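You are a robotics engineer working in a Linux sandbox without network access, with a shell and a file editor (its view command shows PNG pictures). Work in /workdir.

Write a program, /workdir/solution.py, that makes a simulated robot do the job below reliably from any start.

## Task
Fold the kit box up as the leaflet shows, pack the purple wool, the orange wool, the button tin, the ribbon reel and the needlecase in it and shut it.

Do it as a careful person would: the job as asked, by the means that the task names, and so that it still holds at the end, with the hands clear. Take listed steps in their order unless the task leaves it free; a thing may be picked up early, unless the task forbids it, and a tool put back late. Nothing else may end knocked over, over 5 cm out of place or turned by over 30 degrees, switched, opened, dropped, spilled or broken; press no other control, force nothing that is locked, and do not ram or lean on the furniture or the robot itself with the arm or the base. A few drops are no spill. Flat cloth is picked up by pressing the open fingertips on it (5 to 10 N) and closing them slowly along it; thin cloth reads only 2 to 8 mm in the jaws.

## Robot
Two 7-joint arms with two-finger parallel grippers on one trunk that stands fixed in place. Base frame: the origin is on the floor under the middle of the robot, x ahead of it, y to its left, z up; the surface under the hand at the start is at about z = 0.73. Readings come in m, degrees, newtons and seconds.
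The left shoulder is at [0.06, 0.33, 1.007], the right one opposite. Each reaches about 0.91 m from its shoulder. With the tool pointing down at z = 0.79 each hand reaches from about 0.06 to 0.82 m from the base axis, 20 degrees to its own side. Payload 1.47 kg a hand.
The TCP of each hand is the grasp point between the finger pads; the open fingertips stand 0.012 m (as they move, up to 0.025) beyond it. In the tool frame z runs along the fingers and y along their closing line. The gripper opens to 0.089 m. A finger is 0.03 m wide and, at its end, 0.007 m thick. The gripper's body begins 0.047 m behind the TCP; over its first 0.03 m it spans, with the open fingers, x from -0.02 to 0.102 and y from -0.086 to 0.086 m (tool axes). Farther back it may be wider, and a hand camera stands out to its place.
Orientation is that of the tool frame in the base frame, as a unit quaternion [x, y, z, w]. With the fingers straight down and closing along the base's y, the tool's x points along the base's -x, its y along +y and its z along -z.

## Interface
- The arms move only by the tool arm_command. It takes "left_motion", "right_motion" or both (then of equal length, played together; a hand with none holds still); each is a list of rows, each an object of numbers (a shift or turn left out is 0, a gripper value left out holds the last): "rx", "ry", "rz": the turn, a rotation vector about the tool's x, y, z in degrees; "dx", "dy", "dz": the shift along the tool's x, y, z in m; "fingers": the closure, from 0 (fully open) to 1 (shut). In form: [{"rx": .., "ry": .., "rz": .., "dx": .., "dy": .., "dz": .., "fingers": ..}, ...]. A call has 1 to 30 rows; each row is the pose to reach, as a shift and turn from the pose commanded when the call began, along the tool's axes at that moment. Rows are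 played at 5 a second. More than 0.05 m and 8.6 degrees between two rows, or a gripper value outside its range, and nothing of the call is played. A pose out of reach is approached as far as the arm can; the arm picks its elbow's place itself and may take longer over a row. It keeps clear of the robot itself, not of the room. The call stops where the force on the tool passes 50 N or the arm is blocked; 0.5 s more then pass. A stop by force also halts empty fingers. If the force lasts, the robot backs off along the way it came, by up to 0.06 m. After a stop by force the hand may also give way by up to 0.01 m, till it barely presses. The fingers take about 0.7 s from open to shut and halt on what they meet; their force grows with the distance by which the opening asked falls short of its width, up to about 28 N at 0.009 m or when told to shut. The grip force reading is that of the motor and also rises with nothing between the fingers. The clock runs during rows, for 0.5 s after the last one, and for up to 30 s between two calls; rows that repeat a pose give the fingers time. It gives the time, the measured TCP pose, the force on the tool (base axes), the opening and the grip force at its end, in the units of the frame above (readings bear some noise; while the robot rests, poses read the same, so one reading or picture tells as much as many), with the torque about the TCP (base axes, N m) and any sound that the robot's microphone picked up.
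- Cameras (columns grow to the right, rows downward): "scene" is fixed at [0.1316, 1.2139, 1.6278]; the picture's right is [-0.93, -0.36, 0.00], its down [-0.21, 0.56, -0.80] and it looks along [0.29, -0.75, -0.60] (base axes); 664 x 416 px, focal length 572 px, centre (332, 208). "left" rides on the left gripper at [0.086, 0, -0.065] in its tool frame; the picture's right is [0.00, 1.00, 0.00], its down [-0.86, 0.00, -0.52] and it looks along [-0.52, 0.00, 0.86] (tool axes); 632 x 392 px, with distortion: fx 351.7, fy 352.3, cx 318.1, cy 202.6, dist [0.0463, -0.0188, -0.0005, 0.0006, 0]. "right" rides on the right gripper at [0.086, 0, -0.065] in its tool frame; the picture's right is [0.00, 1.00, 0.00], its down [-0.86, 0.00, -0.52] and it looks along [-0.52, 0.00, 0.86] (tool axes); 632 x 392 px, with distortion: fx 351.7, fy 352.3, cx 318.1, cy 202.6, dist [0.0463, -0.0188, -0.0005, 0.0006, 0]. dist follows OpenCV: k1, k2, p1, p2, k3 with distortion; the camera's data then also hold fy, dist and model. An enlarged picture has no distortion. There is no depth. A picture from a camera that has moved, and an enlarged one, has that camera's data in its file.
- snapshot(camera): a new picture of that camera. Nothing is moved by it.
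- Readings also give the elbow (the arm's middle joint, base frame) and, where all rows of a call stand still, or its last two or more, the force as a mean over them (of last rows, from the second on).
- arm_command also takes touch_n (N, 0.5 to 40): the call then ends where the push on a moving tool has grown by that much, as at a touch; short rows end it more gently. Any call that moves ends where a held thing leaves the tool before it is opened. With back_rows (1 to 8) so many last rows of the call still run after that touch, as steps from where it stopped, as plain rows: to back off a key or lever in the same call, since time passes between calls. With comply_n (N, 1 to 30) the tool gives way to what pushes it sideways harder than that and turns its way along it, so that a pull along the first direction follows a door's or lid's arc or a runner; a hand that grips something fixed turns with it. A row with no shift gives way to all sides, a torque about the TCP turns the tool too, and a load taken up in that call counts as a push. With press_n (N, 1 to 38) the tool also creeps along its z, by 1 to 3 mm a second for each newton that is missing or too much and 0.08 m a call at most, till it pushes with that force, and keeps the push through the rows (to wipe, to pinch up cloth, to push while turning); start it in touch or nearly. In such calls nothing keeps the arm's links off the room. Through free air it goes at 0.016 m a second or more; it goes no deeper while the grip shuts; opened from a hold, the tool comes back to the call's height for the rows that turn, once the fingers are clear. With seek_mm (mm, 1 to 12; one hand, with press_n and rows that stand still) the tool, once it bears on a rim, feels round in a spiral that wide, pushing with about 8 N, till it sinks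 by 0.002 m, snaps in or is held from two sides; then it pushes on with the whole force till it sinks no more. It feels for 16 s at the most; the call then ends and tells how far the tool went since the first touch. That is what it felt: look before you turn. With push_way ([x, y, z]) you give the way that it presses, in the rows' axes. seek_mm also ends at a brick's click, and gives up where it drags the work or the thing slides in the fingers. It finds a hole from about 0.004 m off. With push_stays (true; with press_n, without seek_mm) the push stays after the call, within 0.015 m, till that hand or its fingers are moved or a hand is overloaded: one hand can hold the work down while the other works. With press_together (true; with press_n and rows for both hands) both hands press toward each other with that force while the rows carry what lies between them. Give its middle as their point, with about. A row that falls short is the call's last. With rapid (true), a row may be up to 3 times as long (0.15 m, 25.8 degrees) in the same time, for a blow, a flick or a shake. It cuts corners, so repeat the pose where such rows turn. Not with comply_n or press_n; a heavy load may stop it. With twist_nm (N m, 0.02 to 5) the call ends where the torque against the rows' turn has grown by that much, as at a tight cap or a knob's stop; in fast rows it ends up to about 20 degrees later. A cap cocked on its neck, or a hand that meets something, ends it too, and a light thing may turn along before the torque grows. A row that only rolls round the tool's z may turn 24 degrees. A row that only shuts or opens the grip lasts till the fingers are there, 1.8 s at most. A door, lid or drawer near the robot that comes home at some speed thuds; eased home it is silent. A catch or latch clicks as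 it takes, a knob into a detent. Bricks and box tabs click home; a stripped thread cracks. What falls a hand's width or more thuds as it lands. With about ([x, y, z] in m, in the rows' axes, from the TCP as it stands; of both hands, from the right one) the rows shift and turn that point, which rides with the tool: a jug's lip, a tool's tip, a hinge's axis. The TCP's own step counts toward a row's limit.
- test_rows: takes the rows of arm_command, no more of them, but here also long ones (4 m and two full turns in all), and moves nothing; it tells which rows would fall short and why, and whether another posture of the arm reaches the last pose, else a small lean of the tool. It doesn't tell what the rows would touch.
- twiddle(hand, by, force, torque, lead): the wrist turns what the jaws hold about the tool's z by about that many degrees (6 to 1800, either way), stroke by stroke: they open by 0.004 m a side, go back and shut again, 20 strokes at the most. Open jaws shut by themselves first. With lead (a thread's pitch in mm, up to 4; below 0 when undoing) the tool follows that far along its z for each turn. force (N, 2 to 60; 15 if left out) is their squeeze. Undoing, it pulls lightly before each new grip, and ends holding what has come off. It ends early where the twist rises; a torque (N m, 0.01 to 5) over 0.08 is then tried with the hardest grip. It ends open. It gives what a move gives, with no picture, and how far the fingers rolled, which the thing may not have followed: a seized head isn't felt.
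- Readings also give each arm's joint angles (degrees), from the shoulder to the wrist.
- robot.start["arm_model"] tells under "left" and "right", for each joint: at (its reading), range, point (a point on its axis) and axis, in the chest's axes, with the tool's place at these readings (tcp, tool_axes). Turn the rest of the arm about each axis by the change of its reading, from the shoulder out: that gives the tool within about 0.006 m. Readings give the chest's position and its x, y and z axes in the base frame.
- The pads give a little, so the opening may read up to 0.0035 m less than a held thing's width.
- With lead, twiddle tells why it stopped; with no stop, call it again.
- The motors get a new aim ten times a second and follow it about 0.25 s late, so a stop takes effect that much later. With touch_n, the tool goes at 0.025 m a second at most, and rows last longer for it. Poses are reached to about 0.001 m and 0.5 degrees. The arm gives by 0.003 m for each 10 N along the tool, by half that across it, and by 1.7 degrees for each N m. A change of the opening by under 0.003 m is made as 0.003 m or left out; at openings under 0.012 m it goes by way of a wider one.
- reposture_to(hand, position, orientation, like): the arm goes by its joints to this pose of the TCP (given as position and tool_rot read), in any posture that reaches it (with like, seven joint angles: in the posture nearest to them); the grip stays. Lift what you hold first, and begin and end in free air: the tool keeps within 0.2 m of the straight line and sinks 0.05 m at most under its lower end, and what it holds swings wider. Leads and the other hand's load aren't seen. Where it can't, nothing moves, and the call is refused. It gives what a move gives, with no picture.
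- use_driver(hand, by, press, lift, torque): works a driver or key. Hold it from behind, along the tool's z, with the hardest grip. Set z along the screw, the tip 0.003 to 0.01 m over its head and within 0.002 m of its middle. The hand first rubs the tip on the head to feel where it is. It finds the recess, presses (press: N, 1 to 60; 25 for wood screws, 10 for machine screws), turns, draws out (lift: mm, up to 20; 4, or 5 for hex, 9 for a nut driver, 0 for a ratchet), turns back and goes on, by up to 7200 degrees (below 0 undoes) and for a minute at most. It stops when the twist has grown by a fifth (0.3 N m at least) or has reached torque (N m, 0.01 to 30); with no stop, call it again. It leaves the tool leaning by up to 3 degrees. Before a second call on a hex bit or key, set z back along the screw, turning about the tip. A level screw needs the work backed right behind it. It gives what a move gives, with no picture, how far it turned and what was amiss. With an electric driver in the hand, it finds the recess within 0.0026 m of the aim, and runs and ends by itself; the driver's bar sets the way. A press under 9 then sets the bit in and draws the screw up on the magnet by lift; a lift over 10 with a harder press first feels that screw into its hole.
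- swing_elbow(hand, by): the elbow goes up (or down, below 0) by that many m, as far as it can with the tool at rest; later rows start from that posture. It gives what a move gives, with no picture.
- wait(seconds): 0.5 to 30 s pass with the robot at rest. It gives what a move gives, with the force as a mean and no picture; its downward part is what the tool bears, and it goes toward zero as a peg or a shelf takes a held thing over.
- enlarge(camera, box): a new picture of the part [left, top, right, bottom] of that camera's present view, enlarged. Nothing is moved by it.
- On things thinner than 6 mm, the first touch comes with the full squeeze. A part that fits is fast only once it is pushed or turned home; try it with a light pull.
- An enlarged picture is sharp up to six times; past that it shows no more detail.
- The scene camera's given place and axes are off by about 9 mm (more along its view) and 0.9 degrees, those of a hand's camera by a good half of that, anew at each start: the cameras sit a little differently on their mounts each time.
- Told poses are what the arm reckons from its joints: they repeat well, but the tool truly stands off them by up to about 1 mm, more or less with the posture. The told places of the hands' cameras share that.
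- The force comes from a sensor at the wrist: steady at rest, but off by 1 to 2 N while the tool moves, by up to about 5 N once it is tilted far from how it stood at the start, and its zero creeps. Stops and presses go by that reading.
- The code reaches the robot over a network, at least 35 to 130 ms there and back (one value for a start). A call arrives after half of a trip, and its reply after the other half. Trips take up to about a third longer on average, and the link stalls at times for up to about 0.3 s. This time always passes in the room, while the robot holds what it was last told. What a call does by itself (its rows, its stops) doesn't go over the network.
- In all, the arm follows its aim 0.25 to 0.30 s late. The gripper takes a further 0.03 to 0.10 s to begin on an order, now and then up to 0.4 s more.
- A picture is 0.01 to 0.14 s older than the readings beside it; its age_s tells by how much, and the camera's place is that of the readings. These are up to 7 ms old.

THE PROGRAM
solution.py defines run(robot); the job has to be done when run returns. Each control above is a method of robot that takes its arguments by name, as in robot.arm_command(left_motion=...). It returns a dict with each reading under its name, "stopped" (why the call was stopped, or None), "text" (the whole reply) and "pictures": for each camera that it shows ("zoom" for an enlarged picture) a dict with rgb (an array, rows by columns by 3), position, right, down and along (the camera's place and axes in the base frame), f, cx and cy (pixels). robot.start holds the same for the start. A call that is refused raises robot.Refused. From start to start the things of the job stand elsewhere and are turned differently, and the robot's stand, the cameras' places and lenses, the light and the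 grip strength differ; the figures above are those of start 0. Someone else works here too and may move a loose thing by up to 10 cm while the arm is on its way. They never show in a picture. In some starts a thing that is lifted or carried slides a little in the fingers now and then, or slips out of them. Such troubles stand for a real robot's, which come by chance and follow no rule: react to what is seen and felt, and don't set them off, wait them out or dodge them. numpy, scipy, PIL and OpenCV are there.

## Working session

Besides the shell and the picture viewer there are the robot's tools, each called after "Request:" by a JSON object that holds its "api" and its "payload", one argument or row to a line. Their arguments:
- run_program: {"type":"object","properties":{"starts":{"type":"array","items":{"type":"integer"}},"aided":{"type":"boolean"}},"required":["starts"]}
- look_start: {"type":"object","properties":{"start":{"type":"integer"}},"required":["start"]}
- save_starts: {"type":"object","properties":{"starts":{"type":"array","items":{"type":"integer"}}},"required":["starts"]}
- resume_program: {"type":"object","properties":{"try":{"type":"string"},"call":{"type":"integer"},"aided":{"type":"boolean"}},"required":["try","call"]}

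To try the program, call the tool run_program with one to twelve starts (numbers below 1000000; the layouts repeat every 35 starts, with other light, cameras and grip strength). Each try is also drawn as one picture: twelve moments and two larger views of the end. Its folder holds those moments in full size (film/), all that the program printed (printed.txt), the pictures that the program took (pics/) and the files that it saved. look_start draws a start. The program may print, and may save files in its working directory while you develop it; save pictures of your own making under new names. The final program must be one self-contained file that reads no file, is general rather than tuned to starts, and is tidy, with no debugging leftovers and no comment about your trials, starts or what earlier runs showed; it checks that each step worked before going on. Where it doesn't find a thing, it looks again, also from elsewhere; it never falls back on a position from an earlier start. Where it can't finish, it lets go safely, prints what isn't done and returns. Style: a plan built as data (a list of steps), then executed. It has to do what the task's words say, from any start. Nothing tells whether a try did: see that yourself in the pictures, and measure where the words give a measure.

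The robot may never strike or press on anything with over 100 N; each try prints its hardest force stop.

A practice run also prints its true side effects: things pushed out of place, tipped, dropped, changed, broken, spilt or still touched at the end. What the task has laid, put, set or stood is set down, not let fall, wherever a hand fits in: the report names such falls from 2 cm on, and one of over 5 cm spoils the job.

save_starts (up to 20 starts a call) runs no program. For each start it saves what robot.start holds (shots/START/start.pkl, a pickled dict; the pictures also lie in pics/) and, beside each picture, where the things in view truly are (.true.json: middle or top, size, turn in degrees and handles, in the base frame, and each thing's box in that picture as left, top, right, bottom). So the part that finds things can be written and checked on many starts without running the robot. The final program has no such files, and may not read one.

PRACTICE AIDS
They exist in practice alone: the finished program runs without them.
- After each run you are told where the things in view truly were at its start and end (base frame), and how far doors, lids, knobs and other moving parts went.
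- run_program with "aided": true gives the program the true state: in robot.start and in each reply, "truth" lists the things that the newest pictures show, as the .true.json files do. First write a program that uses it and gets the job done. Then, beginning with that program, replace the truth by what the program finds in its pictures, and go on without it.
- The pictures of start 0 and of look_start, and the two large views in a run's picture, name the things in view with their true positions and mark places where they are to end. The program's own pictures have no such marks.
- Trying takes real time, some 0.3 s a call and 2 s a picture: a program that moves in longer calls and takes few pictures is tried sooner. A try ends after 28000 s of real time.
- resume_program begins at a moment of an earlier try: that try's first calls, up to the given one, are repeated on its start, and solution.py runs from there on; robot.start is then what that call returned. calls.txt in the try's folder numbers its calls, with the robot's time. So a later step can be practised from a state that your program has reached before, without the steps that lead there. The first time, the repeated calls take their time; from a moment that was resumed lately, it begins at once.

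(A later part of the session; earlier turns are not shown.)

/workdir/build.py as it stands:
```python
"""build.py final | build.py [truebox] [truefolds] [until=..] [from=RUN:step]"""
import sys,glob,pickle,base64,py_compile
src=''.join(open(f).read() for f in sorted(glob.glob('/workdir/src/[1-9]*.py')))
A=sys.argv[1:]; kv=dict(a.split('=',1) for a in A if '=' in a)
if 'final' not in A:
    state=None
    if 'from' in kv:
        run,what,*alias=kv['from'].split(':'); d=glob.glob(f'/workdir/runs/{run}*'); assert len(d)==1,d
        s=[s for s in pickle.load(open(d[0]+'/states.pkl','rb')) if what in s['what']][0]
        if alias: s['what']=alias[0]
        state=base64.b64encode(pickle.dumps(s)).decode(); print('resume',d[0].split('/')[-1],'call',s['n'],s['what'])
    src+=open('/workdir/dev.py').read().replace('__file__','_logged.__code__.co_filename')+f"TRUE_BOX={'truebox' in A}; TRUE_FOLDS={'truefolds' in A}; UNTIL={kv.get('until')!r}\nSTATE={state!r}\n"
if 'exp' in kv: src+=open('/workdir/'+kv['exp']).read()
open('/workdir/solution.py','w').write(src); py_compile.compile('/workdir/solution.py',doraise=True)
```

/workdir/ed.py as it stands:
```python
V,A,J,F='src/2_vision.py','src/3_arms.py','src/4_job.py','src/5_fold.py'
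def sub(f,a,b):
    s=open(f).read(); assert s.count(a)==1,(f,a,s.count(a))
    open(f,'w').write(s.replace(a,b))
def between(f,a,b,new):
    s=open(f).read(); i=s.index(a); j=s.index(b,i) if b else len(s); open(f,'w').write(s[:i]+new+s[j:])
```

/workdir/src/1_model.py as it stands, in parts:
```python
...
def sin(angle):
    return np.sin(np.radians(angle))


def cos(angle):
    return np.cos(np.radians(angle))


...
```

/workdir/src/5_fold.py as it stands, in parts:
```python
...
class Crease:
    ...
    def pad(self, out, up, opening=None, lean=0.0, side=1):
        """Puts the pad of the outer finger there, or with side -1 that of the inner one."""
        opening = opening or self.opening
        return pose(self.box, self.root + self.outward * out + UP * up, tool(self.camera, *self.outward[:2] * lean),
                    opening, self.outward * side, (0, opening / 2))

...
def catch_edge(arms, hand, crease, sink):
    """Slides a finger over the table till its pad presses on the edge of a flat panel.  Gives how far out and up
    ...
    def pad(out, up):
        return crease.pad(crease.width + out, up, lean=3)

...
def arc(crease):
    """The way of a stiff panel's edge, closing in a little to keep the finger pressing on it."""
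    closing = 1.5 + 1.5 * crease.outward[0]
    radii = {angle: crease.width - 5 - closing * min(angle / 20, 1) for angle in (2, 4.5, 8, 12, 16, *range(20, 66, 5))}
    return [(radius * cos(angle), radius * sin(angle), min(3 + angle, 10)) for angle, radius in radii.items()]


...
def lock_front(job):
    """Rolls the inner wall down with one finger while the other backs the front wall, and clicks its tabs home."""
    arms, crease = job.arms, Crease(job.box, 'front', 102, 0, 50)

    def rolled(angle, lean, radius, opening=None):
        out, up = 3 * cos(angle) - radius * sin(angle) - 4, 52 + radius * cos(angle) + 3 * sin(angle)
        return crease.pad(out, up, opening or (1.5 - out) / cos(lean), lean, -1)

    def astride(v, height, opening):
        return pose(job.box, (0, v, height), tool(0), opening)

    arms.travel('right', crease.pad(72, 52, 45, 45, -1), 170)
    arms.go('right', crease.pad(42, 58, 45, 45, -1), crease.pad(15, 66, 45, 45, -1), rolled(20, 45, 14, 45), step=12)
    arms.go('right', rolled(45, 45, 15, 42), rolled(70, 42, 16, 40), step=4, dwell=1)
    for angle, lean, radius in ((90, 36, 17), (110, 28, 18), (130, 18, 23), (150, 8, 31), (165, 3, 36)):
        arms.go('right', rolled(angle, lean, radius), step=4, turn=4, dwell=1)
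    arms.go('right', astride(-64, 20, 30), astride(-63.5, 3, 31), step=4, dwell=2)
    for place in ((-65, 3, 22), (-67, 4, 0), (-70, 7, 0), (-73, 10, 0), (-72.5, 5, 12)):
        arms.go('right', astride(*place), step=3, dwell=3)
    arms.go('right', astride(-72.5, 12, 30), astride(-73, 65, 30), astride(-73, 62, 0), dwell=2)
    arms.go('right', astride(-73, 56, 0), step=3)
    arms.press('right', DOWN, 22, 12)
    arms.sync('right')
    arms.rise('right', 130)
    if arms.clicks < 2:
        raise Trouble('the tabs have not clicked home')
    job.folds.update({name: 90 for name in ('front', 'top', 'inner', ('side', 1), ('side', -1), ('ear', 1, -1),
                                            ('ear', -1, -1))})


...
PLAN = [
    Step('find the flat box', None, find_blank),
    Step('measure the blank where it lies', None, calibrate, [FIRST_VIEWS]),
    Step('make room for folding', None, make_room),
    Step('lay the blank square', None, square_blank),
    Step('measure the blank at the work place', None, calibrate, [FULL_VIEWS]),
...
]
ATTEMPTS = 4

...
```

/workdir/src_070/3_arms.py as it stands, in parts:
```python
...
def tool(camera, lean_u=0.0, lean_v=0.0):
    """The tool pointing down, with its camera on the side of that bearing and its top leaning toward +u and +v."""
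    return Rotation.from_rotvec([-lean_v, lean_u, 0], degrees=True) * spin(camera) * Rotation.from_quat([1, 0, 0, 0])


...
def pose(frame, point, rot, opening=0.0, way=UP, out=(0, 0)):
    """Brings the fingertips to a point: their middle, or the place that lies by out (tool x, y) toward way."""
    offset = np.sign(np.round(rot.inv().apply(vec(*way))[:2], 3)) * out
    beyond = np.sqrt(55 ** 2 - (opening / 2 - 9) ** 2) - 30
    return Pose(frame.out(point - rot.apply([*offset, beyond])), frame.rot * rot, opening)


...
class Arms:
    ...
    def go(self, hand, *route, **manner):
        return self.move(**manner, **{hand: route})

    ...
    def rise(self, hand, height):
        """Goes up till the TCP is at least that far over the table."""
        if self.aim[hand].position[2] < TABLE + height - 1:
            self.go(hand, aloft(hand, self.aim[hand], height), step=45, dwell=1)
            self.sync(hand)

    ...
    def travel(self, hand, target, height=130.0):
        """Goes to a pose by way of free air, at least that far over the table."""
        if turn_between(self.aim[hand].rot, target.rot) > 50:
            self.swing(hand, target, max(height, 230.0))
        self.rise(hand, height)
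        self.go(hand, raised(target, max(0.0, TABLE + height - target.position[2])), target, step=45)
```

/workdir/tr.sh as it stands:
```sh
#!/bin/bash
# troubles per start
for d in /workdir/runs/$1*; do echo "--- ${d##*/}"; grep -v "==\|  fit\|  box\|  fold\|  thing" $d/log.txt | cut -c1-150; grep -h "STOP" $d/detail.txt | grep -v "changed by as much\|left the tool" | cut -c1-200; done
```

```bash
cd /workdir && grep -v ">>" runs/075_start17/detail.txt | awk '{n=substr($1,2)+0; if (n>=134 && n<=150) print}' | cut -c1-200; grep -h "pin:608\|press:510<pin" runs/075_*/detail.txt | cut -d' ' -f3- | sed 's/ w0.0//; s/ KIT.*//; s/pin:608<[a-z_]*:[0-9]*/c/; s/press:510<pin:609/P/' | tr '\n' '|' | cut -c1-2500; grep -v ">>" runs/075_start3/detail.txt | awk '{n=substr($1,2)+0; if ((n>=358 && n<=368) || (n>=406 && n<=417)) print}' | cut -c1-200;  grep -v ">>" runs/075_start10/detail.txt | awk '{n=substr($1,2)+0; if ((n>=36 && n<=46)) print}' | cut -c1-200
```

```text
#134 220.6 travel:534<take_hold:635 w88.8
#135 223.1 swing:524<travel:532
#136 225.0 travel:534<pin:607 w0.0
#137 226.4 pin:608<take_hold:637 R(-0 0 1) w0.0
#138 227.7 press:510<pin:609 R(-5 -3 13) w0.0 STOP row 4 (right hand): the force on the tool passed its limit at 50
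#139 229.1 fingers:505<let_go:1300 R(0 0 4) w10.0
#140 230.7 rise:515<let_go:1301 w10.0
#141 231.9 fingers:505<let_go:1300 w88.8
#142 232.9 travel:534<take_hold:635 w88.8
#143 234.7 travel:534<pin:607 w0.0
#144 236.1 pin:608<take_hold:637 w0.0
#145 238.5 press:510<pin:609 R(-4 -2 26) w0.0 KIT[482 170 1 y-4 t0]
#146 239.5 travel:534<look_at_box:589 w88.8 R(-1 1 33)
#147 239.5 look:451<look_at_box:590
#148 242.3 travel:534<lift_edge:1016 w79.2 R(-2 -0 35)
#149 243.7 catch_edge:994<lift_edge:1018 w79.2 R(-2 -0 35) STOP row 4 (left hand): the force on the tool changed by as much as w
#150 245.3 catch_edge:999<lift_edge:1018 L(0 1 3) w79.6 R(-2 -0 35) @-0.4,-0.8 T0.5
c|P R(-3 -1 26)|c|P L(-2 -1 26)|c lid=-1|P R(-2 -4 24)|c|P R(-2 -2 21)|c|P R(-2 -2 15)|c R(-1 -1 2)|P R(-4 -3 27)|c L(-1 -0 1)|P L(-4 -1 26)|c R(-1 -1 1)|P R(-3 -6 24) lid=0|c R(-2 -2 2)|P R(-3 -3 21)|c L(-2 0 2) R(-1 -1 2)|P L(-2 -0 2) R(-2 -3 15)|c R(-1 -0 -1)|P R(-5 -3 26)|c|P L(-3 -1 26)|c R(-2 -0 -1)|P R(-4 -4 23)|c R(-2 -1 1)|P R(-5 -2 20)|c L(-1 -0 1) R(-2 -1 0)|P L(-1 -0 1) R(-4 -2 15)|c|P R(-3 -2 26)|c L(-0 -1 2)|P L(-3 -1 26)|c R(0 -0 1) lid=-1|P R(-2 -4 25)|c|P R(-3 -2 21)|c|P R(-2 -1 15)|c R(-0 0 1)|P R(-5 -3 13) STOP row 4 (right hand): the force on the tool passed its limit at 50|c|P R(-4 -2 26)|c R(-1 0 1)|P R(-4 -2 27)|c|P L(-3 -0 25)|c|P R(-2 -4 25)|c R(-1 -0 1)|P R(-3 -4 24)|c|P R(-3 -2 20)|c|P R(-2 -2 15)|c R(1 -0 2)|P R(-2 -3 28)|c|P L(-3 -0 26)|c R(1 -1 2)|P R(-1 -5 25)|c R(1 -0 2)|P R(-1 -1 21)|c R(1 -1 1)|P R(-1 -2 15)|c R(-1 1 1)|P R(-4 -2 27)|c|P L(-3 -1 26)|c R(-1 1 -1)|P R(-4 -4 23)|c R(-1 0 -1)|P R(-4 -1 20)|c R(-1 1 -0)|P L(0 0 -1) R(-3 -1 15)|c R(-1 -0 1)|P R(-4 -2 27)|c|P L(-3 -1 26)|c|P R(-3 -4 24)|c|P R(-3 -2 20)|c R(-1 -1 1)|P R(-3 -2 15) ORA[7 -27 12 y-92 t0]|
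#358 690.6 pick_up:738<pack:846 w75.3
#359 693.4 pick_up:739<pack:846 w75.3
#360 695.3 fingers:505<pick_up:741 w47.2
#361 696.5 carry:749<pick_up:744 w47.2 BUT[361 -89 36 y113 t0]
#362 700.6 carry:749<pack:851 w44.9 BUT[492 36 10 y-9 t2]
#363 701.2 carry:749<pack:851 w37.1 BUT[492 36 9 y-7 t0] STOP row 1 (right hand): the held thing left the tool; the commanded 
#364 702.0 carry:749<pack:851 w37.1
#365 702.9 carry:749<pack:851 w37.1
#366 704.3 fingers:505<let_go:1300 w47.2
#367 705.8 rise:515<let_go:1301 w47.2
#368 707.0 fingers:505<let_go:1300 w88.9
#406 764.7 swing:524<travel:532 R(1 -2 0)
#407 766.2 travel:534<approach:719 R(1 -2 1) w88.5
#408 766.2 look:451<approach:720
#409 768.2 pick_up:738<put_aside:803 R(1 -2 1) w78.4
#410 771.2 pick_up:739<put_aside:803 R(1 -2 1) w78.4
#411 773.0 fingers:505<pick_up:741 R(1 -2 1) w49.9
#412 774.2 carry:749<pick_up:744 R(1 -2 0) w49.9 RIB[762 -16 34 y-66 t0]
#413 775.6 carry:749<put_aside:807 R(1 -2 0) w40.2 RIB[736 -21 8 y-74 t0] STOP row 4 (right hand): the held thing left the tool; the commanded 
#414 776.4 carry:749<put_aside:807 R(1 -2 1) w40.2
#415 777.9 fingers:505<let_go:1300 R(1 -2 1) w49.9
#416 780.4 rise:515<let_go:1301 R(1 -3 1) w49.9
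#417 781.6 fingers:505<let_go:1300 w88.9 R(1 -3 1)
#36 58.4 look:451<survey:663
#37 61.1 swing:524<travel:532
#38 62.5 travel:534<approach:719 w88.8
#39 62.5 look:451<approach:720
#40 63.8 pick_up:738<put_aside:803 w78.0
#41 66.6 pick_up:739<put_aside:803 w78.0 RIB[745 -116 8 y-102 t0]
#42 68.4 fingers:505<pick_up:741 w40.0
#43 69.8 fingers:505<let_go:1300 w50.1
#44 71.5 rise:515<let_go:1301 w50.1
#45 72.8 fingers:505<let_go:1300 w88.8
#46 73.8 travel:534<make_room:813 w88.8
```

```bash
cd /workdir && python3 - <<'E'
from ed import *
sub(F, "(130, 18, 23)", "(130, 18, 25)")
sub(F, "ATTEMPTS = 4", "ATTEMPTS = 5")
E
python3 build.py "from=073_start10:roll the front" "until=back ear"
```

```text
resume 073_start10 call 181 roll the front wall over and lock it
```

Request:
{"api": "resume_program", "payload": {
  "try": "073_start10",
  "call": 181,
  "aided": true
}}

```text
start 10: the program ran to its end; ended at 501 s after 102 calls; force stops 0; side effects: kit box is still touched; picture: runs/076_start10/film.png
truly, at the start (base frame, m): kit box middle [0.537, 0.155, 0.731], turned 118.0 degrees; purple wool middle [0.639, -0.044, 0.739], turned 102.0 degrees; kit box inside top [0.536, 0.154, 0.733], turned 118.0 degrees; orange wool middle [0.731, -0.183, 0.739], turned -156.0 degrees; button tin middle [0.517, -0.191, 0.739], turned -148.0 degrees; ribbon reel middle [0.718, -0.042, 0.738], turned -95.0 degrees; needlecase middle [0.874, -0.13, 0.738], turned 12.0 degrees; kit box right back ear middle [0.391, 0.214, 0.731], turned to 0.0 degrees (shut 90.0, open 0.0); kit box back wall middle [0.448, 0.107, 0.731], turned to -0.0 degrees (shut 90.0, open 0.0); kit box right side middle [0.48, 0.262, 0.731], turned to 0.0 degrees (shut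 90.0, open 0.0); kit box right lid wing middle [0.308, 0.158, 0.731], turned to 0.0 degrees (shut 90.0, open 0.0); kit box lid middle [0.363, 0.062, 0.731], turned to 0.0 degrees (shut 90.0, open 0.0); kit box right front ear middle [0.57, 0.31, 0.731], turned to -0.0 degrees (shut 90.0, open 0.0); kit box front wall middle [0.626, 0.203, 0.731], turned to -0.0 degrees (shut 90.0, open 0.0); kit box left back ear middle [0.505, 0.001, 0.731], turned to 0.0 degrees (shut 90.0, open 0.0); kit box lid flap middle [0.282, 0.019, 0.731], turned to 0.0 degrees (shut 90.0, open 0.0)
truly, at the end (base frame, m): kit box middle [0.478, 0.165, 0.731], turned -2.0 degrees; kit box inside top [0.479, 0.167, 0.733], turned -2.0 degrees; orange wool middle [0.731, -0.183, 0.739], turned -156.0 degrees; needlecase middle [0.874, -0.13, 0.738], turned 12.0 degrees; kit box back wall middle [0.483, 0.266, 0.732], turned to 0.3 degrees (shut 90.0, open 0.0); kit box wall top middle [0.475, 0.092, 0.781], turned to 89.8 degrees (shut 90.0, open 0.0); kit box inner wall middle [0.476, 0.095, 0.756], turned to 89.4 degrees (shut 90.0, open 0.0); kit box front wall middle [0.475, 0.088, 0.756], turned to 89.4 degrees (shut 90.0, open 0.0); kit box right side middle [0.575, 0.161, 0.756], turned to 90.8 degrees (shut 90.0, open 0.0); kit box right front ear middle [0.542, 0.089, 0.756], turned to 89.6 degrees (shut 90.0, open 0.0); kit box right back ear middle [0.597, 0.254, 0.756], turned to -41.7 degrees (shut 90.0, open 0.0); kit box left side middle [0.357, 0.17, 0.732], turned to 0.8 degrees (shut 90.0, open 0.0); kit box left back ear middle [0.362, 0.271, 0.732], turned to 1.2 degrees (shut 90.0, open 0.0); kit box lid middle [0.486, 0.362, 0.732], turned to -0.3 degrees (shut 90.0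, open 0.0); kit box left front ear middle [0.353, 0.068, 0.732], turned to 0.2 degrees (shut 90.0, open 0.0); kit box right lid wing middle [0.597, 0.361, 0.732], turned to 0.0 degrees (shut 90.0, open 0.0)
truly, parts that move: kit box right back ear turns from 90 (shut) to 0 (open) degrees: 0 at the start, -41.8 to 0 on the way, -41.7 at the end; kit box back wall turns from 90 (shut) to 0 (open) degrees: -0 at the start, -0 to 1 on the way, 0.3 at the end; kit box right side turns from 90 (shut) to 0 (open) degrees: 0 at the start, 0 to 91.5 on the way, 90.8 at the end; kit box right lid wing turns from 90 (shut) to 0 (open) degrees: 0 at the start, 0 to 0 on the way, 0 at the end; kit box lid turns from 90 (shut) to 0 (open) degrees: 0 at the start, -0.3 to 0 on the way, -0.3 at the end; kit box right front ear turns from 90 (shut) to 0 (open) degrees: -0 at the start, -0 to 120 on the way, 89.6 at the end; kit box front wall turns from 90 (shut) to 0 (open) degrees: -0 at the start, -0 to 93.1 on the way, 89.4 at the end; kit box left back ear turns from 90 (shut) to 0 (open) degrees: 0 at the start, 0 to 1.2 on the way, 1.2 at the end
```

```bash
cd /workdir && cat > x.py <<'E'

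_cf = crease_front
def _soften(job):
    _cf(job)
    def grip(inner, opening, back=0):
        f, t = 46, 20
        out = 49.2 * cos(f) + 6.7 * cos(f + t) + (27 + back) * cos(f + t + inner)
        up = 1.5 + 49.2 * sin(f) + 6.7 * sin(f + t) + (27 + back) * sin(f + t + inner)
        return pose(job.box, (0, -76.5 - out, up), tool(0, 0, f + t + inner - 90), opening)
    a = job.arms
    a.travel('right', grip(12, 40, 50), 170)
    a.go('right', grip(12, 40)); a.go('right', grip(12, 0), dwell=2)
    a.go('right', *(grip(i, 0) for i in range(16, 57, 4)), dwell=4)
    a.go('right', *(grip(i, 0) for i in range(50, 24, -6)), dwell=1)
    a.go('right', grip(26, 40), grip(26, 40), grip(26, 40, 60), dwell=1)
    a.rise('right', 170)
PLAN[:] = [s._replace(action=_soften) if s.action is _cf else s for s in PLAN]
E
python3 build.py exp=x.py
```

```text
(no output)
```

Request:
{"api": "run_program", "payload": {
  "starts": [21,22,24,25,26,27],
  "aided": true
}}

```text
start 21: the program ran to its end; ended at 848 s after 433 calls; force stops 0; side effects: none; picture: runs/077_start21/film.png
truly, at the start (base frame, m): kit box middle [0.438, 0.22, 0.731], turned 23.0 degrees; purple wool middle [0.813, 0.007, 0.739], turned 151.0 degrees; kit box inside top [0.437, 0.222, 0.733], turned 23.0 degrees; orange wool middle [0.668, -0.006, 0.739], turned 2.0 degrees; button tin middle [0.696, -0.1, 0.739], turned -149.0 degrees; ribbon reel middle [0.6, -0.14, 0.738], turned -32.0 degrees; needlecase middle [0.492, -0.137, 0.738], turned -3.0 degrees; kit box back wall middle [0.399, 0.313, 0.731], turned to -0.0 degrees (shut 90.0, open 0.0); kit box right side middle [0.55, 0.267, 0.731], turned to 0.0 degrees (shut 90.0, open 0.0); kit box right back ear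 middle [0.511, 0.36, 0.731], turned to 0.0 degrees (shut 90.0, open 0.0); kit box front wall middle [0.477, 0.127, 0.731], turned to -0.0 degrees (shut 90.0, open 0.0); kit box lid middle [0.362, 0.402, 0.731], turned to 0.0 degrees (shut 90.0, open 0.0); kit box left side middle [0.326, 0.173, 0.731], turned to 0.0 degrees (shut 90.0, open 0.0); kit box right front ear middle [0.589, 0.172, 0.731], turned to -0.0 degrees (shut 90.0, open 0.0); kit box left back ear middle [0.287, 0.266, 0.731], turned to 0.0 degrees (shut 90.0, open 0.0); kit box right lid wing middle [0.463, 0.448, 0.731], turned to 0.0 degrees (shut 90.0, open 0.0)
truly, at the end (base frame, m): kit box middle [0.472, 0.164, 0.731], turned -2.0 degrees; purple wool middle [0.422, 0.137, 0.742], turned 89.0 degrees; kit box inside top [0.472, 0.166, 0.733], turned -2.0 degrees; ribbon reel middle [0.431, 0.203, 0.741], turned -143.0 degrees; kit box left back ear middle [0.406, 0.24, 0.756], turned to 89.4 degrees (shut 90.0, open 0.0); kit box back wall middle [0.475, 0.242, 0.756], turned to 87.4 degrees (shut 90.0, open 0.0); kit box lid middle [0.472, 0.171, 0.781], turned to 92.3 degrees (shut 90.0, open 0.0); kit box left lid wing middle [0.381, 0.171, 0.762], turned to 91.7 degrees (shut 90.0, open 0.0); kit box right back ear middle [0.544, 0.235, 0.756], turned to 89.4 degrees (shut 90.0, open 0.0); kit box left side middle [0.376, 0.168, 0.756], turned to 89.9 degrees (shut 90.0, open 0.0); kit box wall top middle [0.469, 0.091, 0.781], turned to 89.9 degrees (shut 90.0, open 0.0); kit box front wall middle [0.469, 0.087, 0.756], turned to 89.4 degrees (shut 90.0, open 0.0); kit box left front ear middle [0.402, 0.093, 0.756], turned to 89.6 degrees (shut 90.0, open 0.0); kit box inner wall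 middle [0.47, 0.095, 0.756], turned to 89.2 degrees (shut 90.0, open 0.0); kit box lid flap middle [0.47, 0.099, 0.761], turned to 87.3 degrees (shut 90.0, open 0.0); kit box right lid wing middle [0.565, 0.165, 0.762], turned to 88.9 degrees (shut 90.0, open 0.0)
truly, parts that move: kit box back wall turns from 90 (shut) to 0 (open) degrees: -0 at the start, -0 to 90.5 on the way, 87.4 at the end; kit box right side turns from 90 (shut) to 0 (open) degrees: 0 at the start, 0 to 161.2 on the way, 89.9 at the end; kit box right back ear turns from 90 (shut) to 0 (open) degrees: 0 at the start, -78.9 to 151.2 on the way, 89.4 at the end; kit box front wall turns from 90 (shut) to 0 (open) degrees: -0 at the start, -0 to 90.6 on the way, 89.4 at the end; kit box lid turns from 90 (shut) to 0 (open) degrees: 0 at the start, -5.1 to 92.3 on the way, 92.3 at the end; kit box left side turns from 90 (shut) to 0 (open) degrees: 0 at the start, 0 to 160.7 on the way, 89.9 at the end; kit box right front ear turns from 90 (shut) to 0 (open) degrees: -0 at the start, -78.8 to 153.6 on the way, 89.6 at the end; kit box left back ear turns from 90 (shut) to 0 (open) degrees: 0 at the start, -77.6 to 150.1 on the way, 89.4 at the end

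start 22: the program ran to its end; ended at 538 s after 294 calls; force stops 0; side effects: none; picture: runs/077_start22/film.png
truly, at the start (base frame, m): kit box middle [0.61, 0.131, 0.731], turned -2.0 degrees; purple wool middle [0.822, -0.216, 0.739], turned 102.0 degrees; kit box inside top [0.61, 0.133, 0.733], turned -2.0 degrees; orange wool middle [0.523, -0.156, 0.739], turned -173.0 degrees; button tin middle [0.607, -0.154, 0.739], turned -57.0 degrees; ribbon reel middle [0.639, -0.255, 0.738], turned 100.0 degrees; needlecase middle [0.425, -0.055, 0.738], turned -155.0 degrees; kit box left side middle [0.489, 0.136, 0.731], turned to 0.0 degrees (shut 90.0, open 0.0); kit box left front ear middle [0.485, 0.033, 0.731], turned to -0.0 degrees (shut 90.0, open 0.0); kit box left back ear middle [0.493, 0.236, 0.731], turned to 0.0 degrees (shut 90.0, open 0.0); kit box front wall middle [0.606, 0.03, 0.731], turned to -0.0 degrees (shut 90.0, open 0.0); kit box wall top middle [0.605, 0.002, 0.731], turned to -0.0 degrees (shut 90.0, open 0.0); kit box inner wall middle [0.604, -0.026, 0.731], turned to -0.0 degrees (shut 90.0, open 0.0); kit box back wall middle [0.614, 0.232, 0.731], turned to -0.0 degrees (shut 90.0, open 0.0); kit box left lid wing middle [0.508, 0.335, 0.731], turned to 0.0 degrees (shut 90.0, open 0.0); kit box lid middle [0.618, 0.328, 0.731], turned to 0.0 degrees (shut 90.0, open 0.0)
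truly, at the end (base frame, m): kit box middle [0.472, 0.168, 0.731], turned -4.0 degrees; purple wool middle [0.822, -0.216, 0.739], turned 102.0 degrees; kit box inside top [0.472, 0.17, 0.733], turned -4.0 degrees; orange wool middle [0.523, -0.156, 0.739], turned -173.0 degrees; button tin middle [0.607, -0.154, 0.739], turned -57.0 degrees; needlecase middle [0.441, -0.109, 0.738], turned -162.0 degrees; kit box inner wall middle [0.463, 0.024, 0.769], turned to 8.8 degrees (shut 90.0, open 0.0); kit box wall top middle [0.464, 0.042, 0.748], turned to 24.4 degrees (shut 90.0, open 0.0); kit box front wall middle [0.465, 0.068, 0.739], turned to 17.2 degrees (shut 90.0, open 0.0); kit box right front ear middle [0.535, 0.088, 0.757], turned to 86.1 degrees (shut 90.0, open 0.0); kit box left front ear middle [0.399, 0.098, 0.757], turned to 87.0 degrees (shut 90.0, open 0.0); kit box right side middle [0.569, 0.162, 0.756], turned to 87.6 degrees (shut 90.0, open 0.0); kit box left side middle [0.375, 0.174, 0.756], turned to 87.6 degrees (shut 90.0, open 0.0); kit box back wall middle [0.479, 0.269, 0.732], turned to 0.0 degrees (shut 90.0, open 0.0); kit box right back ear middle [0.594, 0.254, 0.755], turned to -41.5 degrees (shut 90.0, open 0.0); kit box left back ear middle [0.363, 0.27, 0.755], turned to -40.0 degrees (shut 90.0, open 0.0)
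truly, parts that move: kit box left side turns from 90 (shut) to 0 (open) degrees: 0 at the start, 0 to 160.7 on the way, 87.6 at the end; kit box left front ear turns from 90 (shut) to 0 (open) degrees: -0 at the start, -77.5 to 154 on the way, 87 at the end; kit box left back ear turns from 90 (shut) to 0 (open) degrees: 0 at the start, -77.4 to 0.1 on the way, -40 at the end; kit box front wall turns from 90 (shut) to 0 (open) degrees: -0 at the start, -0 to 90.5 on the way, 17.2 at the end; kit box wall top turns from 90 (shut) to 0 (open) degrees: -0 at the start, -0 to 52.6 on the way, 24.4 at the end; kit box inner wall turns from 90 (shut) to 0 (open) degrees: -0 at the start, -0 to 22.7 on the way, 8.8 at the end; kit box back wall turns from 90 (shut) to 0 (open) degrees: -0 at the start, -0.1 to 0.3 on the way, 0 at the end; kit box left lid wing turns from 90 (shut) to 0 (open) degrees: 0 at the start, 0 to 0 on the way, 0 at the end

start 24: the program ran to its end; ended at 484 s after 276 calls; force stops 0; side effects: none; picture: runs/077_start24/film.png
truly, at the start (base frame, m): kit box middle [0.486, 0.215, 0.731], turned -10.0 degrees; purple wool middle [0.708, -0.07, 0.739], turned 131.0 degrees; kit box inside top [0.486, 0.217, 0.733], turned -10.0 degrees; orange wool middle [0.745, 0.066, 0.739], turned 68.0 degrees; button tin middle [0.602, 0.029, 0.739], turned 19.0 degrees; ribbon reel middle [0.553, -0.136, 0.738], turned 150.0 degrees; needlecase middle [0.463, -0.098, 0.738], turned -178.0 degrees; kit box back wall middle [0.503, 0.315, 0.731], turned to -0.0 degrees (shut 90.0, open 0.0); kit box left side middle [0.366, 0.236, 0.731], turned to 0.0 degrees (shut 90.0, open 0.0); kit box left back ear middle [0.384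, 0.336, 0.731], turned to 0.0 degrees (shut 90.0, open 0.0); kit box front wall middle [0.468, 0.115, 0.731], turned to -0.0 degrees (shut 90.0, open 0.0); kit box right side middle [0.605, 0.194, 0.731], turned to 0.0 degrees (shut 90.0, open 0.0); kit box right back ear middle [0.622, 0.293, 0.731], turned to 0.0 degrees (shut 90.0, open 0.0); kit box lid middle [0.52, 0.409, 0.731], turned to 0.0 degrees (shut 90.0, open 0.0); kit box wall top middle [0.463, 0.088, 0.731], turned to -0.0 degrees (shut 90.0, open 0.0); kit box left front ear middle [0.349, 0.135, 0.731], turned to -0.0 degrees (shut 90.0, open 0.0)
truly, at the end (base frame, m): kit box middle [0.462, 0.169, 0.731], turned -6.0 degrees; kit box inside top [0.462, 0.171, 0.733], turned -6.0 degrees; orange wool middle [0.745, 0.066, 0.739], turned 68.0 degrees; button tin middle [0.641, -0.129, 0.739], turned 5.0 degrees; ribbon reel middle [0.553, -0.136, 0.738], turned 150.0 degrees; needlecase middle [0.463, -0.098, 0.738], turned -178.0 degrees; kit box inner wall middle [0.448, 0.026, 0.769], turned to 10.0 degrees (shut 90.0, open 0.0); kit box wall top middle [0.45, 0.044, 0.748], turned to 23.2 degrees (shut 90.0, open 0.0); kit box front wall middle [0.452, 0.069, 0.739], turned to 17.3 degrees (shut 90.0, open 0.0); kit box right front ear middle [0.523, 0.088, 0.757], turned to 87.4 degrees (shut 90.0, open 0.0); kit box left front ear middle [0.387, 0.101, 0.757], turned to 86.7 degrees (shut 90.0, open 0.0); kit box right side middle [0.559, 0.16, 0.756], turned to 87.7 degrees (shut 90.0, open 0.0); kit box left side middle [0.365, 0.179, 0.756], turned to 87.5 degrees (shut 90.0, open 0.0); kit box back wall middle [0.472, 0.27, 0.732], turned to 0.0 degrees (shut 90.0, open 0.0); kit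 box right back ear middle [0.586, 0.251, 0.755], turned to -40.9 degrees (shut 90.0, open 0.0); kit box left back ear middle [0.357, 0.274, 0.755], turned to -39.7 degrees (shut 90.0, open 0.0)
truly, parts that move: kit box back wall turns from 90 (shut) to 0 (open) degrees: -0 at the start, -0 to 0.3 on the way, 0 at the end; kit box left side turns from 90 (shut) to 0 (open) degrees: 0 at the start, 0 to 160.6 on the way, 87.5 at the end; kit box left back ear turns from 90 (shut) to 0 (open) degrees: 0 at the start, -77.3 to 0.1 on the way, -39.7 at the end; kit box front wall turns from 90 (shut) to 0 (open) degrees: -0 at the start, -0 to 90.5 on the way, 17.3 at the end; kit box right side turns from 90 (shut) to 0 (open) degrees: 0 at the start, 0 to 161 on the way, 87.7 at the end; kit box right back ear turns from 90 (shut) to 0 (open) degrees: 0 at the start, -78.5 to 0 on the way, -40.9 at the end; kit box lid turns from 90 (shut) to 0 (open) degrees: 0 at the start, -0.3 to 0 on the way, -0 at the end; kit box wall top turns from 90 (shut) to 0 (open) degrees: -0 at the start, -0 to 50.8 on the way, 23.2 at the end

start 25: the program ran to its end; ended at 899 s after 485 calls; force stops 0; side effects: none; picture: runs/077_start25/film.png
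truly, at the start (base frame, m): kit box middle [0.501, 0.248, 0.731], turned 19.0 degrees; purple wool middle [0.448, -0.018, 0.739], turned -84.0 degrees; kit box inside top [0.501, 0.25, 0.733], turned 19.0 degrees; orange wool middle [0.709, 0.03, 0.739], turned 39.0 degrees; button tin middle [0.542, -0.048, 0.739], turned 90.0 degrees; ribbon reel middle [0.627, -0.068, 0.738], turned -152.0 degrees; needlecase middle [0.806, -0.042, 0.738], turned 134.0 degrees; kit box front wall middle [0.535, 0.152, 0.731], turned to -0.0 degrees (shut 90.0, open 0.0); kit box wall top middle [0.544, 0.126, 0.731], turned to -0.0 degrees (shut 90.0, open 0.0); kit box left side middle [0.387, 0.208, 0.731], turned to 0.0 degrees (shut 90.0, open 0.0); kit box left front ear middle [0.421, 0.111, 0.731], turned to -0.0 degrees (shut 90.0, open 0.0); kit box inner wall middle [0.553, 0.1, 0.731], turned to -0.0 degrees (shut 90.0, open 0.0); kit box back wall middle [0.468, 0.344, 0.731], turned to -0.0 degrees (shut 90.0, open 0.0); kit box right side middle [0.616, 0.288, 0.731], turned to 0.0 degrees (shut 90.0, open 0.0); kit box right front ear middle [0.649, 0.191, 0.731], turned to -0.0 degrees (shut 90.0, open 0.0); kit box left back ear middle [0.354, 0.303, 0.731], turned to 0.0 degrees (shut 90.0, open 0.0)
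truly, at the end (base frame, m): kit box middle [0.48, 0.168, 0.731], turned -1.0 degrees; kit box inside top [0.48, 0.17, 0.733], turned -1.0 degrees; button tin middle [0.506, 0.21, 0.742], turned -38.0 degrees; ribbon reel middle [0.439, 0.207, 0.741], turned 92.0 degrees; needlecase middle [0.535, 0.148, 0.741], turned 89.0 degrees; kit box left back ear middle [0.413, 0.243, 0.756], turned to 89.4 degrees (shut 90.0, open 0.0); kit box back wall middle [0.482, 0.246, 0.756], turned to 87.4 degrees (shut 90.0, open 0.0); kit box left lid wing middle [0.388, 0.174, 0.763], turned to 89.7 degrees (shut 90.0, open 0.0); kit box lid middle [0.48, 0.176, 0.781], turned to 91.9 degrees (shut 90.0, open 0.0); kit box right back ear middle [0.55, 0.24, 0.756], turned to 89.4 degrees (shut 90.0, open 0.0); kit box left side middle [0.383, 0.171, 0.756], turned to 89.9 degrees (shut 90.0, open 0.0); kit box wall top middle [0.478, 0.095, 0.781], turned to 88.5 degrees (shut 90.0, open 0.0); kit box left front ear middle [0.411, 0.096, 0.756], turned to 89.6 degrees (shut 90.0, open 0.0); kit box front wall middle [0.478, 0.091, 0.756], turned to 89.4 degrees (shut 90.0, open 0.0); kit box inner wall middle [0.478, 0.099, 0.757], turned to 90.7 degrees (shut 90.0, open 0.0); kit box lid flap middle [0.478, 0.103, 0.762], turned to 87.6 degrees (shut 90.0, open 0.0)
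truly, parts that move: kit box front wall turns from 90 (shut) to 0 (open) degrees: -0 at the start, -0 to 90.6 on the way, 89.4 at the end; kit box wall top turns from 90 (shut) to 0 (open) degrees: -0 at the start, -0 to 98 on the way, 88.5 at the end; kit box left side turns from 90 (shut) to 0 (open) degrees: 0 at the start, 0 to 160.8 on the way, 89.9 at the end; kit box left front ear turns from 90 (shut) to 0 (open) degrees: -0 at the start, -77.8 to 152.5 on the way, 89.6 at the end; kit box inner wall turns from 90 (shut) to 0 (open) degrees: -0 at the start, -0 to 109.2 on the way, 90.7 at the end; kit box back wall turns from 90 (shut) to 0 (open) degrees: -0 at the start, -0 to 90.5 on the way, 87.4 at the end; kit box right side turns from 90 (shut) to 0 (open) degrees: 0 at the start, 0 to 161 on the way, 90.1 at the end; kit box right front ear turns from 90 (shut) to 0 (open) degrees: -0 at the start, -78.5 to 153.6 on the way, 89.6 at the end

start 26: the program ran to its end; ended at 503 s after 293 calls; force stops 0; side effects: none; picture: runs/077_start26/film.png
truly, at the start (base frame, m): kit box middle [0.583, 0.168, 0.731], turned 15.0 degrees; purple wool middle [0.57, -0.182, 0.739], turned -170.0 degrees; kit box inside top [0.583, 0.17, 0.733], turned 15.0 degrees; orange wool middle [0.484, -0.071, 0.739], turned -67.0 degrees; button tin middle [0.798, -0.015, 0.739], turned 92.0 degrees; ribbon reel middle [0.706, -0.042, 0.738], turned 151.0 degrees; needlecase middle [0.801, -0.105, 0.738], turned -151.0 degrees; kit box left back ear middle [0.44, 0.233, 0.731], turned to 0.0 degrees (shut 90.0, open 0.0); kit box back wall middle [0.556, 0.266, 0.731], turned to -0.0 degrees (shut 90.0, open 0.0); kit box left side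 middle [0.466, 0.136, 0.731], turned to 0.0 degrees (shut 90.0, open 0.0); kit box left lid wing middle [0.423, 0.332, 0.731], turned to 0.0 degrees (shut 90.0, open 0.0); kit box lid middle [0.531, 0.359, 0.731], turned to 0.0 degrees (shut 90.0, open 0.0); kit box left front ear middle [0.493, 0.037, 0.731], turned to -0.0 degrees (shut 90.0, open 0.0); kit box right back ear middle [0.673, 0.297, 0.731], turned to 0.0 degrees (shut 90.0, open 0.0); kit box front wall middle [0.61, 0.071, 0.731], turned to -0.0 degrees (shut 90.0, open 0.0); kit box lid flap middle [0.507, 0.447, 0.731], turned to 0.0 degrees (shut 90.0, open 0.0)
truly, at the end (base frame, m): kit box middle [0.472, 0.165, 0.731], turned -3.0 degrees; purple wool middle [0.57, -0.182, 0.739], turned -170.0 degrees; kit box inside top [0.472, 0.167, 0.733], turned -3.0 degrees; orange wool middle [0.431, -0.108, 0.739], turned -68.0 degrees; button tin middle [0.798, -0.015, 0.739], turned 92.0 degrees; ribbon reel middle [0.686, -0.101, 0.738], turned 148.0 degrees; needlecase middle [0.801, -0.105, 0.738], turned -151.0 degrees; kit box inner wall middle [0.465, 0.023, 0.772], turned to 11.4 degrees (shut 90.0, open 0.0); kit box wall top middle [0.466, 0.04, 0.751], turned to 21.1 degrees (shut 90.0, open 0.0); kit box front wall middle [0.467, 0.065, 0.74], turned to 20.2 degrees (shut 90.0, open 0.0); kit box right front ear middle [0.537, 0.087, 0.757], turned to 85.9 degrees (shut 90.0, open 0.0); kit box left front ear middle [0.4, 0.093, 0.758], turned to 85.4 degrees (shut 90.0, open 0.0); kit box right side middle [0.57, 0.16, 0.756], turned to 87.2 degrees (shut 90.0, open 0.0); kit box back wall middle [0.477, 0.266, 0.732], turned to 0.0 degrees (shut 90.0, open 0.0); kit box left side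 middle [0.374, 0.169, 0.756], turned to 86.4 degrees (shut 90.0, open 0.0); kit box right back ear middle [0.592, 0.253, 0.755], turned to -42.2 degrees (shut 90.0, open 0.0)
truly, parts that move: kit box left back ear turns from 90 (shut) to 0 (open) degrees: 0 at the start, -76.6 to 0.1 on the way, -39.1 at the end; kit box back wall turns from 90 (shut) to 0 (open) degrees: -0 at the start, -0 to 0.3 on the way, 0 at the end; kit box left side turns from 90 (shut) to 0 (open) degrees: 0 at the start, 0 to 160.4 on the way, 86.4 at the end; kit box left lid wing turns from 90 (shut) to 0 (open) degrees: 0 at the start, 0 to 0 on the way, 0 at the end; kit box lid turns from 90 (shut) to 0 (open) degrees: 0 at the start, -0.3 to 0 on the way, -0 at the end; kit box left front ear turns from 90 (shut) to 0 (open) degrees: -0 at the start, -76.7 to 151.7 on the way, 85.4 at the end; kit box right back ear turns from 90 (shut) to 0 (open) degrees: 0 at the start, -78.8 to 1.4 on the way, -42.2 at the end; kit box front wall turns from 90 (shut) to 0 (open) degrees: -0 at the start, -0 to 90.5 on the way, 20.2 at the end

start 27: the program ran to its end; ended at 512 s after 294 calls; force stops 0; side effects: none; picture: runs/077_start27/film.png
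truly, at the start (base frame, m): kit box middle [0.579, 0.219, 0.731], turned 31.0 degrees; purple wool middle [0.545, -0.046, 0.739], turned -3.0 degrees; kit box inside top [0.578, 0.22, 0.733], turned 31.0 degrees; orange wool middle [0.622, -0.204, 0.739], turned -143.0 degrees; button tin middle [0.397, 0.021, 0.739], turned -130.0 degrees; ribbon reel middle [0.702, -0.047, 0.738], turned -148.0 degrees; needlecase middle [0.606, -0.11, 0.738], turned -23.0 degrees; kit box left back ear middle [0.423, 0.243, 0.731], turned to 0.0 degrees (shut 90.0, open 0.0); kit box left side middle [0.475, 0.156, 0.731], turned to 0.0 degrees (shut 90.0, open 0.0); kit box left lid wing middle [0.381, 0.334, 0.731], turned to 0.0 degrees (shut 90.0, open 0.0); kit box back wall middle [0.527, 0.305, 0.731], turned to -0.0 degrees (shut 90.0, open 0.0); kit box lid middle [0.477, 0.388, 0.731], turned to 0.0 degrees (shut 90.0, open 0.0); kit box left front ear middle [0.528, 0.068, 0.731], turned to -0.0 degrees (shut 90.0, open 0.0); kit box front wall middle [0.631, 0.132, 0.731], turned to -0.0 degrees (shut 90.0, open 0.0); kit box lid flap middle [0.43, 0.466, 0.731], turned to 0.0 degrees (shut 90.0, open 0.0); kit box wall top middle [0.645, 0.108, 0.731], turned to -0.0 degrees (shut 90.0, open 0.0)
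truly, at the end (base frame, m): kit box middle [0.466, 0.168, 0.731], turned -3.0 degrees; purple wool middle [0.496, -0.1, 0.739], turned -6.0 degrees; kit box inside top [0.466, 0.17, 0.733], turned -3.0 degrees; orange wool middle [0.622, -0.204, 0.739], turned -143.0 degrees; button tin middle [0.394, -0.088, 0.739], turned -140.0 degrees; ribbon reel middle [0.702, -0.047, 0.738], turned -148.0 degrees; needlecase middle [0.606, -0.11, 0.738], turned -23.0 degrees; kit box inner wall middle [0.459, 0.024, 0.769], turned to 11.2 degrees (shut 90.0, open 0.0); kit box wall top middle [0.46, 0.042, 0.749], turned to 20.7 degrees (shut 90.0, open 0.0); kit box front wall middle [0.461, 0.068, 0.739], turned to 17.8 degrees (shut 90.0, open 0.0); kit box right front ear middle [0.531, 0.089, 0.757], turned to 85.6 degrees (shut 90.0, open 0.0); kit box left front ear middle [0.394, 0.095, 0.758], turned to 84.1 degrees (shut 90.0, open 0.0); kit box right side middle [0.564, 0.163, 0.756], turned to 87.2 degrees (shut 90.0, open 0.0); kit box left side middle [0.369, 0.173, 0.756], turned to 86.6 degrees (shut 90.0, open 0.0); kit box back wall middle [0.472, 0.269, 0.732], turned to 0.0 degrees (shut 90.0, open 0.0); kit box right back ear middle [0.587, 0.256, 0.755], turned to -41.1 degrees (shut 90.0, open 0.0)
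truly, parts that move: kit box left back ear turns from 90 (shut) to 0 (open) degrees: 0 at the start, -77.6 to 0.1 on the way, -40.3 at the end; kit box left side turns from 90 (shut) to 0 (open) degrees: 0 at the start, 0 to 160.7 on the way, 86.6 at the end; kit box left lid wing turns from 90 (shut) to 0 (open) degrees: 0 at the start, 0 to 0 on the way, 0 at the end; kit box back wall turns from 90 (shut) to 0 (open) degrees: -0 at the start, -0 to 0.3 on the way, 0 at the end; kit box lid turns from 90 (shut) to 0 (open) degrees: 0 at the start, -0.2 to 0 on the way, -0 at the end; kit box left front ear turns from 90 (shut) to 0 (open) degrees: -0 at the start, -77.6 to 149.3 on the way, 84.1 at the end; kit box front wall turns from 90 (shut) to 0 (open) degrees: -0 at the start, -0 to 90.5 on the way, 17.8 at the end; kit box lid flap turns from 90 (shut) to 0 (open) degrees: 0 at the start, 0 to 0 on the way, 0 at the end
```

```bash
cd /workdir; ./tr.sh 077 | cut -c1-140; grep -v ">>" runs/077_start22/detail.txt | grep -A32 -m1 "lift_edge:[0-9]*<crease_front" | cut -c1-170;  grep -v ">>" runs/077_start24/detail.txt | grep -A22 -m1 "lift_edge:[0-9]*<crease_front" | cut -c1-170
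```

```text
--- 077_start21
[848 #433] The box is folded, packed and shut.
[848 #433] end bac=87 s+=90 e++=89 fro=89 lid=92 s-=90 e+-=90 e-+=89 w+=89 e--=90 inn=89 top=90 w-=92 fla=87
--- 077_start22
[341 #176] raise the front wall: a pose is out of reach
[389 #204] raise the front wall: the finger slips over the edge
[436 #232] raise the front wall: the finger slips over the edge
[482 #260] raise the front wall: the finger slips over the edge
[528 #288] raise the front wall: the finger slips over the edge
[538 #294] Not done: raise the front wall; roll the front wall over and lock it; turn in the right back ear; turn in the left back ear; rais
[538 #294] end s-=88 e--=87 e-+=-40 fro=17 top=24 inn=9 bac=0 w-=0 lid=-0 fla=0 w+=0 e++=-42 s+=88 e+-=86
--- 077_start24
[295 #158] raise the front wall: a pose is out of reach
[340 #186] raise the front wall: the finger slips over the edge
[385 #214] raise the front wall: the finger slips over the edge
[430 #242] raise the front wall: the finger slips over the edge
[475 #270] raise the front wall: the finger slips over the edge
[484 #276] Not done: raise the front wall; roll the front wall over and lock it; turn in the right back ear; turn in the left back ear; rais
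[484 #276] end bac=0 s-=88 e-+=-40 fro=17 s+=88 e++=-41 lid=-0 top=23 e--=87 inn=10 w-=0 fla=0 w+=0 e+-=87
--- 077_start25
[704 #372] pack the button tin: the button tin is not in the grip
[899 #485] The box is folded, packed and shut.
[899 #485] end fro=89 top=88 s-=90 e--=90 inn=91 bac=87 s+=90 e+-=90 e-+=89 lid=92 w-=90 fla=88 w+=90 e++=89
--- 077_start26
[322 #175] raise the front wall: a pose is out of reach
[364 #203] raise the front wall: the finger slips over the edge
[408 #231] raise the front wall: the finger slips over the edge
[451 #259] raise the front wall: the finger slips over the edge
[494 #287] raise the front wall: the finger slips over the edge
[502 #293] Not done: raise the front wall; roll the front wall over and lock it; turn in the right back ear; turn in the left back ear; rais
[502 #293] end e-+=-39 bac=0 s-=86 w-=0 lid=-0 e--=85 e++=-42 fro=20 fla=0 inn=11 top=21 w+=0 s+=87 e+-=86
--- 077_start27
[324 #176] raise the front wall: a pose is out of reach
[370 #204] raise the front wall: the finger slips over the edge
[414 #232] raise the front wall: the finger slips over the edge
[458 #260] raise the front wall: the finger slips over the edge
[503 #288] raise the front wall: the finger slips over the edge
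[512 #294] Not done: raise the front wall; roll the front wall over and lock it; turn in the right back ear; turn in the left back ear; rais
[512 #294] end e-+=-40 s-=87 w-=0 bac=0 lid=-0 e--=84 fro=18 fla=0 top=21 e++=-41 s+=87 w+=0 inn=11 e+-=86
#163 316.7 lift_edge:1020<crease_front:1074 L(-0 1 30) R(0 -3 2) w81.2 inn=16 top=25 fro=53
#164 318.4 crease_front:1077<_soften:1441 L(-0 2 30) R(-0 -2 0) w35.2 inn=13 top=21 fro=78 e+-=88
#165 320.7 crease_front:1078<_soften:1441 L(0 2 29) R(-0 -3 4) w30.8 inn=23 top=53 fro=90 e+-=90 e--=90
#166 323.6 crease_front:1079<_soften:1441 L(0 2 29) w30.0 inn=9 top=25 fro=47 e+-=86
#167 324.7 rise:515<crease_front:1081 L(0 1 29) w30.0 e--=87
#168 325.9 rise:515<swing:521 L(-0 1 30) w30.0
#169 328.5 swing:524<travel:532 L(-0 1 30)
#170 329.8 travel:534<look_at_box:589 L(-0 1 30) w88.8
#171 329.8 look:451<look_at_box:590
#172 334.0 swing:524<travel:532 L(0 2 30)
#173 335.3 travel:534<_soften:1448 L(-0 1 30) w40.8
#174 336.4 _soften:1449 L(-0 1 30) w40.8
#175 338.3 _soften:1449 L(-0 1 29) w2.8
#176 341.2 _soften:1450 L(-0 1 30) R(-1 2 2) w3.2 inn=22 top=49 right hand out of reach, approached as far as the arm can: row 11 (row 11: the arm would meet the other ar
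#177 342.6 fingers:505<let_go:1300 L(-0 1 30) w14.0 inn=13 top=34 fro=57
#178 344.1 rise:515<let_go:1301 L(-0 1 29) w14.0 inn=9 fro=47
#179 346.0 press:510<unpin:617 L(1 0 5) w0.0 KIT[485 166 1 y-4 t0]
#180 347.5 rise:515<take_hold:632 w0.0 top=25
#181 349.0 fingers:505<let_go:1300 w10.0
#182 350.3 rise:515<let_go:1301 w10.0
#183 351.4 rise:515<swing:521 w14.0
#184 353.5 swing:524<travel:532
#185 356.6 travel:534<take_hold:635 w88.8
#186 358.2 travel:534<pin:607 w0.0
#187 359.7 pin:608<take_hold:637 w0.0
#188 362.2 press:510<pin:609 L(-3 -1 26) w0.0
#189 363.3 travel:534<look_at_box:589 L(-1 -2 30) w88.8
#190 363.3 look:451<look_at_box:590
#191 366.9 swing:524<travel:532 L(-1 -2 31)
#192 368.8 travel:534<lift_edge:1016 L(-1 -2 31) R(0 -0 3) w80.4 fro=18
#193 370.3 catch_edge:994<lift_edge:1018 L(-0 -1 30) R(0 -1 2) w80.4 fro=4 STOP row 4 (right hand): the force on the tool changed by as much as 
#194 372.0 catch_edge:999<lift_edge:1018 L(-0 -2 30) R(1 -1 3) w80.4 @-2.0,-0.3 T0.8 fro=8
#195 373.9 press:510<catch_edge:1001 L(-0 -2 30) R(0 -2 4) w80.8 @-16.5,-0.9 T0.8 fro=20
#145 270.5 lift_edge:1020<crease_front:1074 L(-1 1 30) R(0 -2 0) w80.9 inn=16 top=20 fro=56 KIT[479 168 1 y-5 t0]
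#146 272.1 crease_front:1077<_soften:1441 L(-1 1 30) R(-1 -1 1) w35.6 inn=14 top=18 fro=79
#147 274.4 crease_front:1078<_soften:1441 L(-1 1 30) R(-0 -3 4) w31.1 inn=25 top=51 fro=90 e+-=90 e--=90
#148 277.5 crease_front:1079<_soften:1441 L(-1 1 30) w30.8 inn=10 top=24 fro=47 e+-=88 e--=87
#149 278.6 rise:515<crease_front:1081 L(-1 1 30) w30.8
#150 279.8 rise:515<swing:521 L(-1 1 30) w30.8
#151 282.4 swing:524<travel:532 L(-1 1 30)
#152 283.6 travel:534<look_at_box:589 L(-1 1 30) w88.8
#153 283.6 look:451<look_at_box:590
#154 287.8 swing:524<travel:532 L(-1 1 30)
#155 289.0 travel:534<_soften:1448 L(-1 1 30) w40.3
#156 290.1 _soften:1449 L(-1 1 30) w40.3
#157 292.4 _soften:1449 L(-1 1 30) w3.1
#158 295.2 _soften:1450 L(-1 1 30) R(-0 2 2) w3.1 inn=24 top=46 fro=45 right hand out of reach, approached as far as the arm can: row 11 (row 11: the arm would meet the o
#159 296.6 fingers:505<let_go:1300 L(-1 1 30) R(-0 -0 2) w14.0 inn=14 top=32 fro=56
#160 298.2 rise:515<let_go:1301 L(-1 1 30) w14.0 inn=10 fro=47
#161 300.0 press:510<unpin:617 L(1 0 5) w0.0 KIT[475 168 1 y-6 t0]
#162 301.4 rise:515<take_hold:632 w0.0 top=24
#163 302.8 fingers:505<let_go:1300 w10.1
#164 304.1 rise:515<let_go:1301 w10.1
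#165 305.1 rise:515<swing:521 w14.0
#166 307.2 swing:524<travel:532
#167 309.4 travel:534<take_hold:635 w88.8
```

```bash
cd /workdir && python3 - <<'E'
from ed import *
between(F, 'def lift_edge(job, hand, crease, way):', 'def arc(crease):', '''def lift_edge(job, hand, crease, way):
    """Lifts the edge of a panel by the friction of a finger's pad, along a way of (out, up, lean).  If the edge is
    not felt on the table it may stand up already, and the finger takes the same way under it."""
    job.arms.travel(hand, crease.pad(crease.width + 7, 7, lean=3))
    catches = (catch_edge(job.arms, hand, crease, sink) for sink in (0.5, 1.2, 2.0))
    felt, level = next(filter(None, catches), (0, 3))
    job.arms.go(hand, *(crease.pad(out + felt, up + level, lean=lean) for out, up, lean in way), step=10)


''')
E
cat > x.py <<'E'

_le = lift_edge
def lift_edge(job, hand, crease, way):
    if crease.width == 102:
        way = [(97, 1.5, 8), (97, 3, 14), (97, 4.5, 21), (96, 7, 29), (94, 10, 37), (89, 17, 45), (82, 24, 45), (72, 32, 45), (62, 40, 45), (52, 50, 45), (42, 63, 40), (30, 73, 30)]
    _le(job, hand, crease, way)
E
python3 build.py exp=x.py
```

```text
(no output)
```

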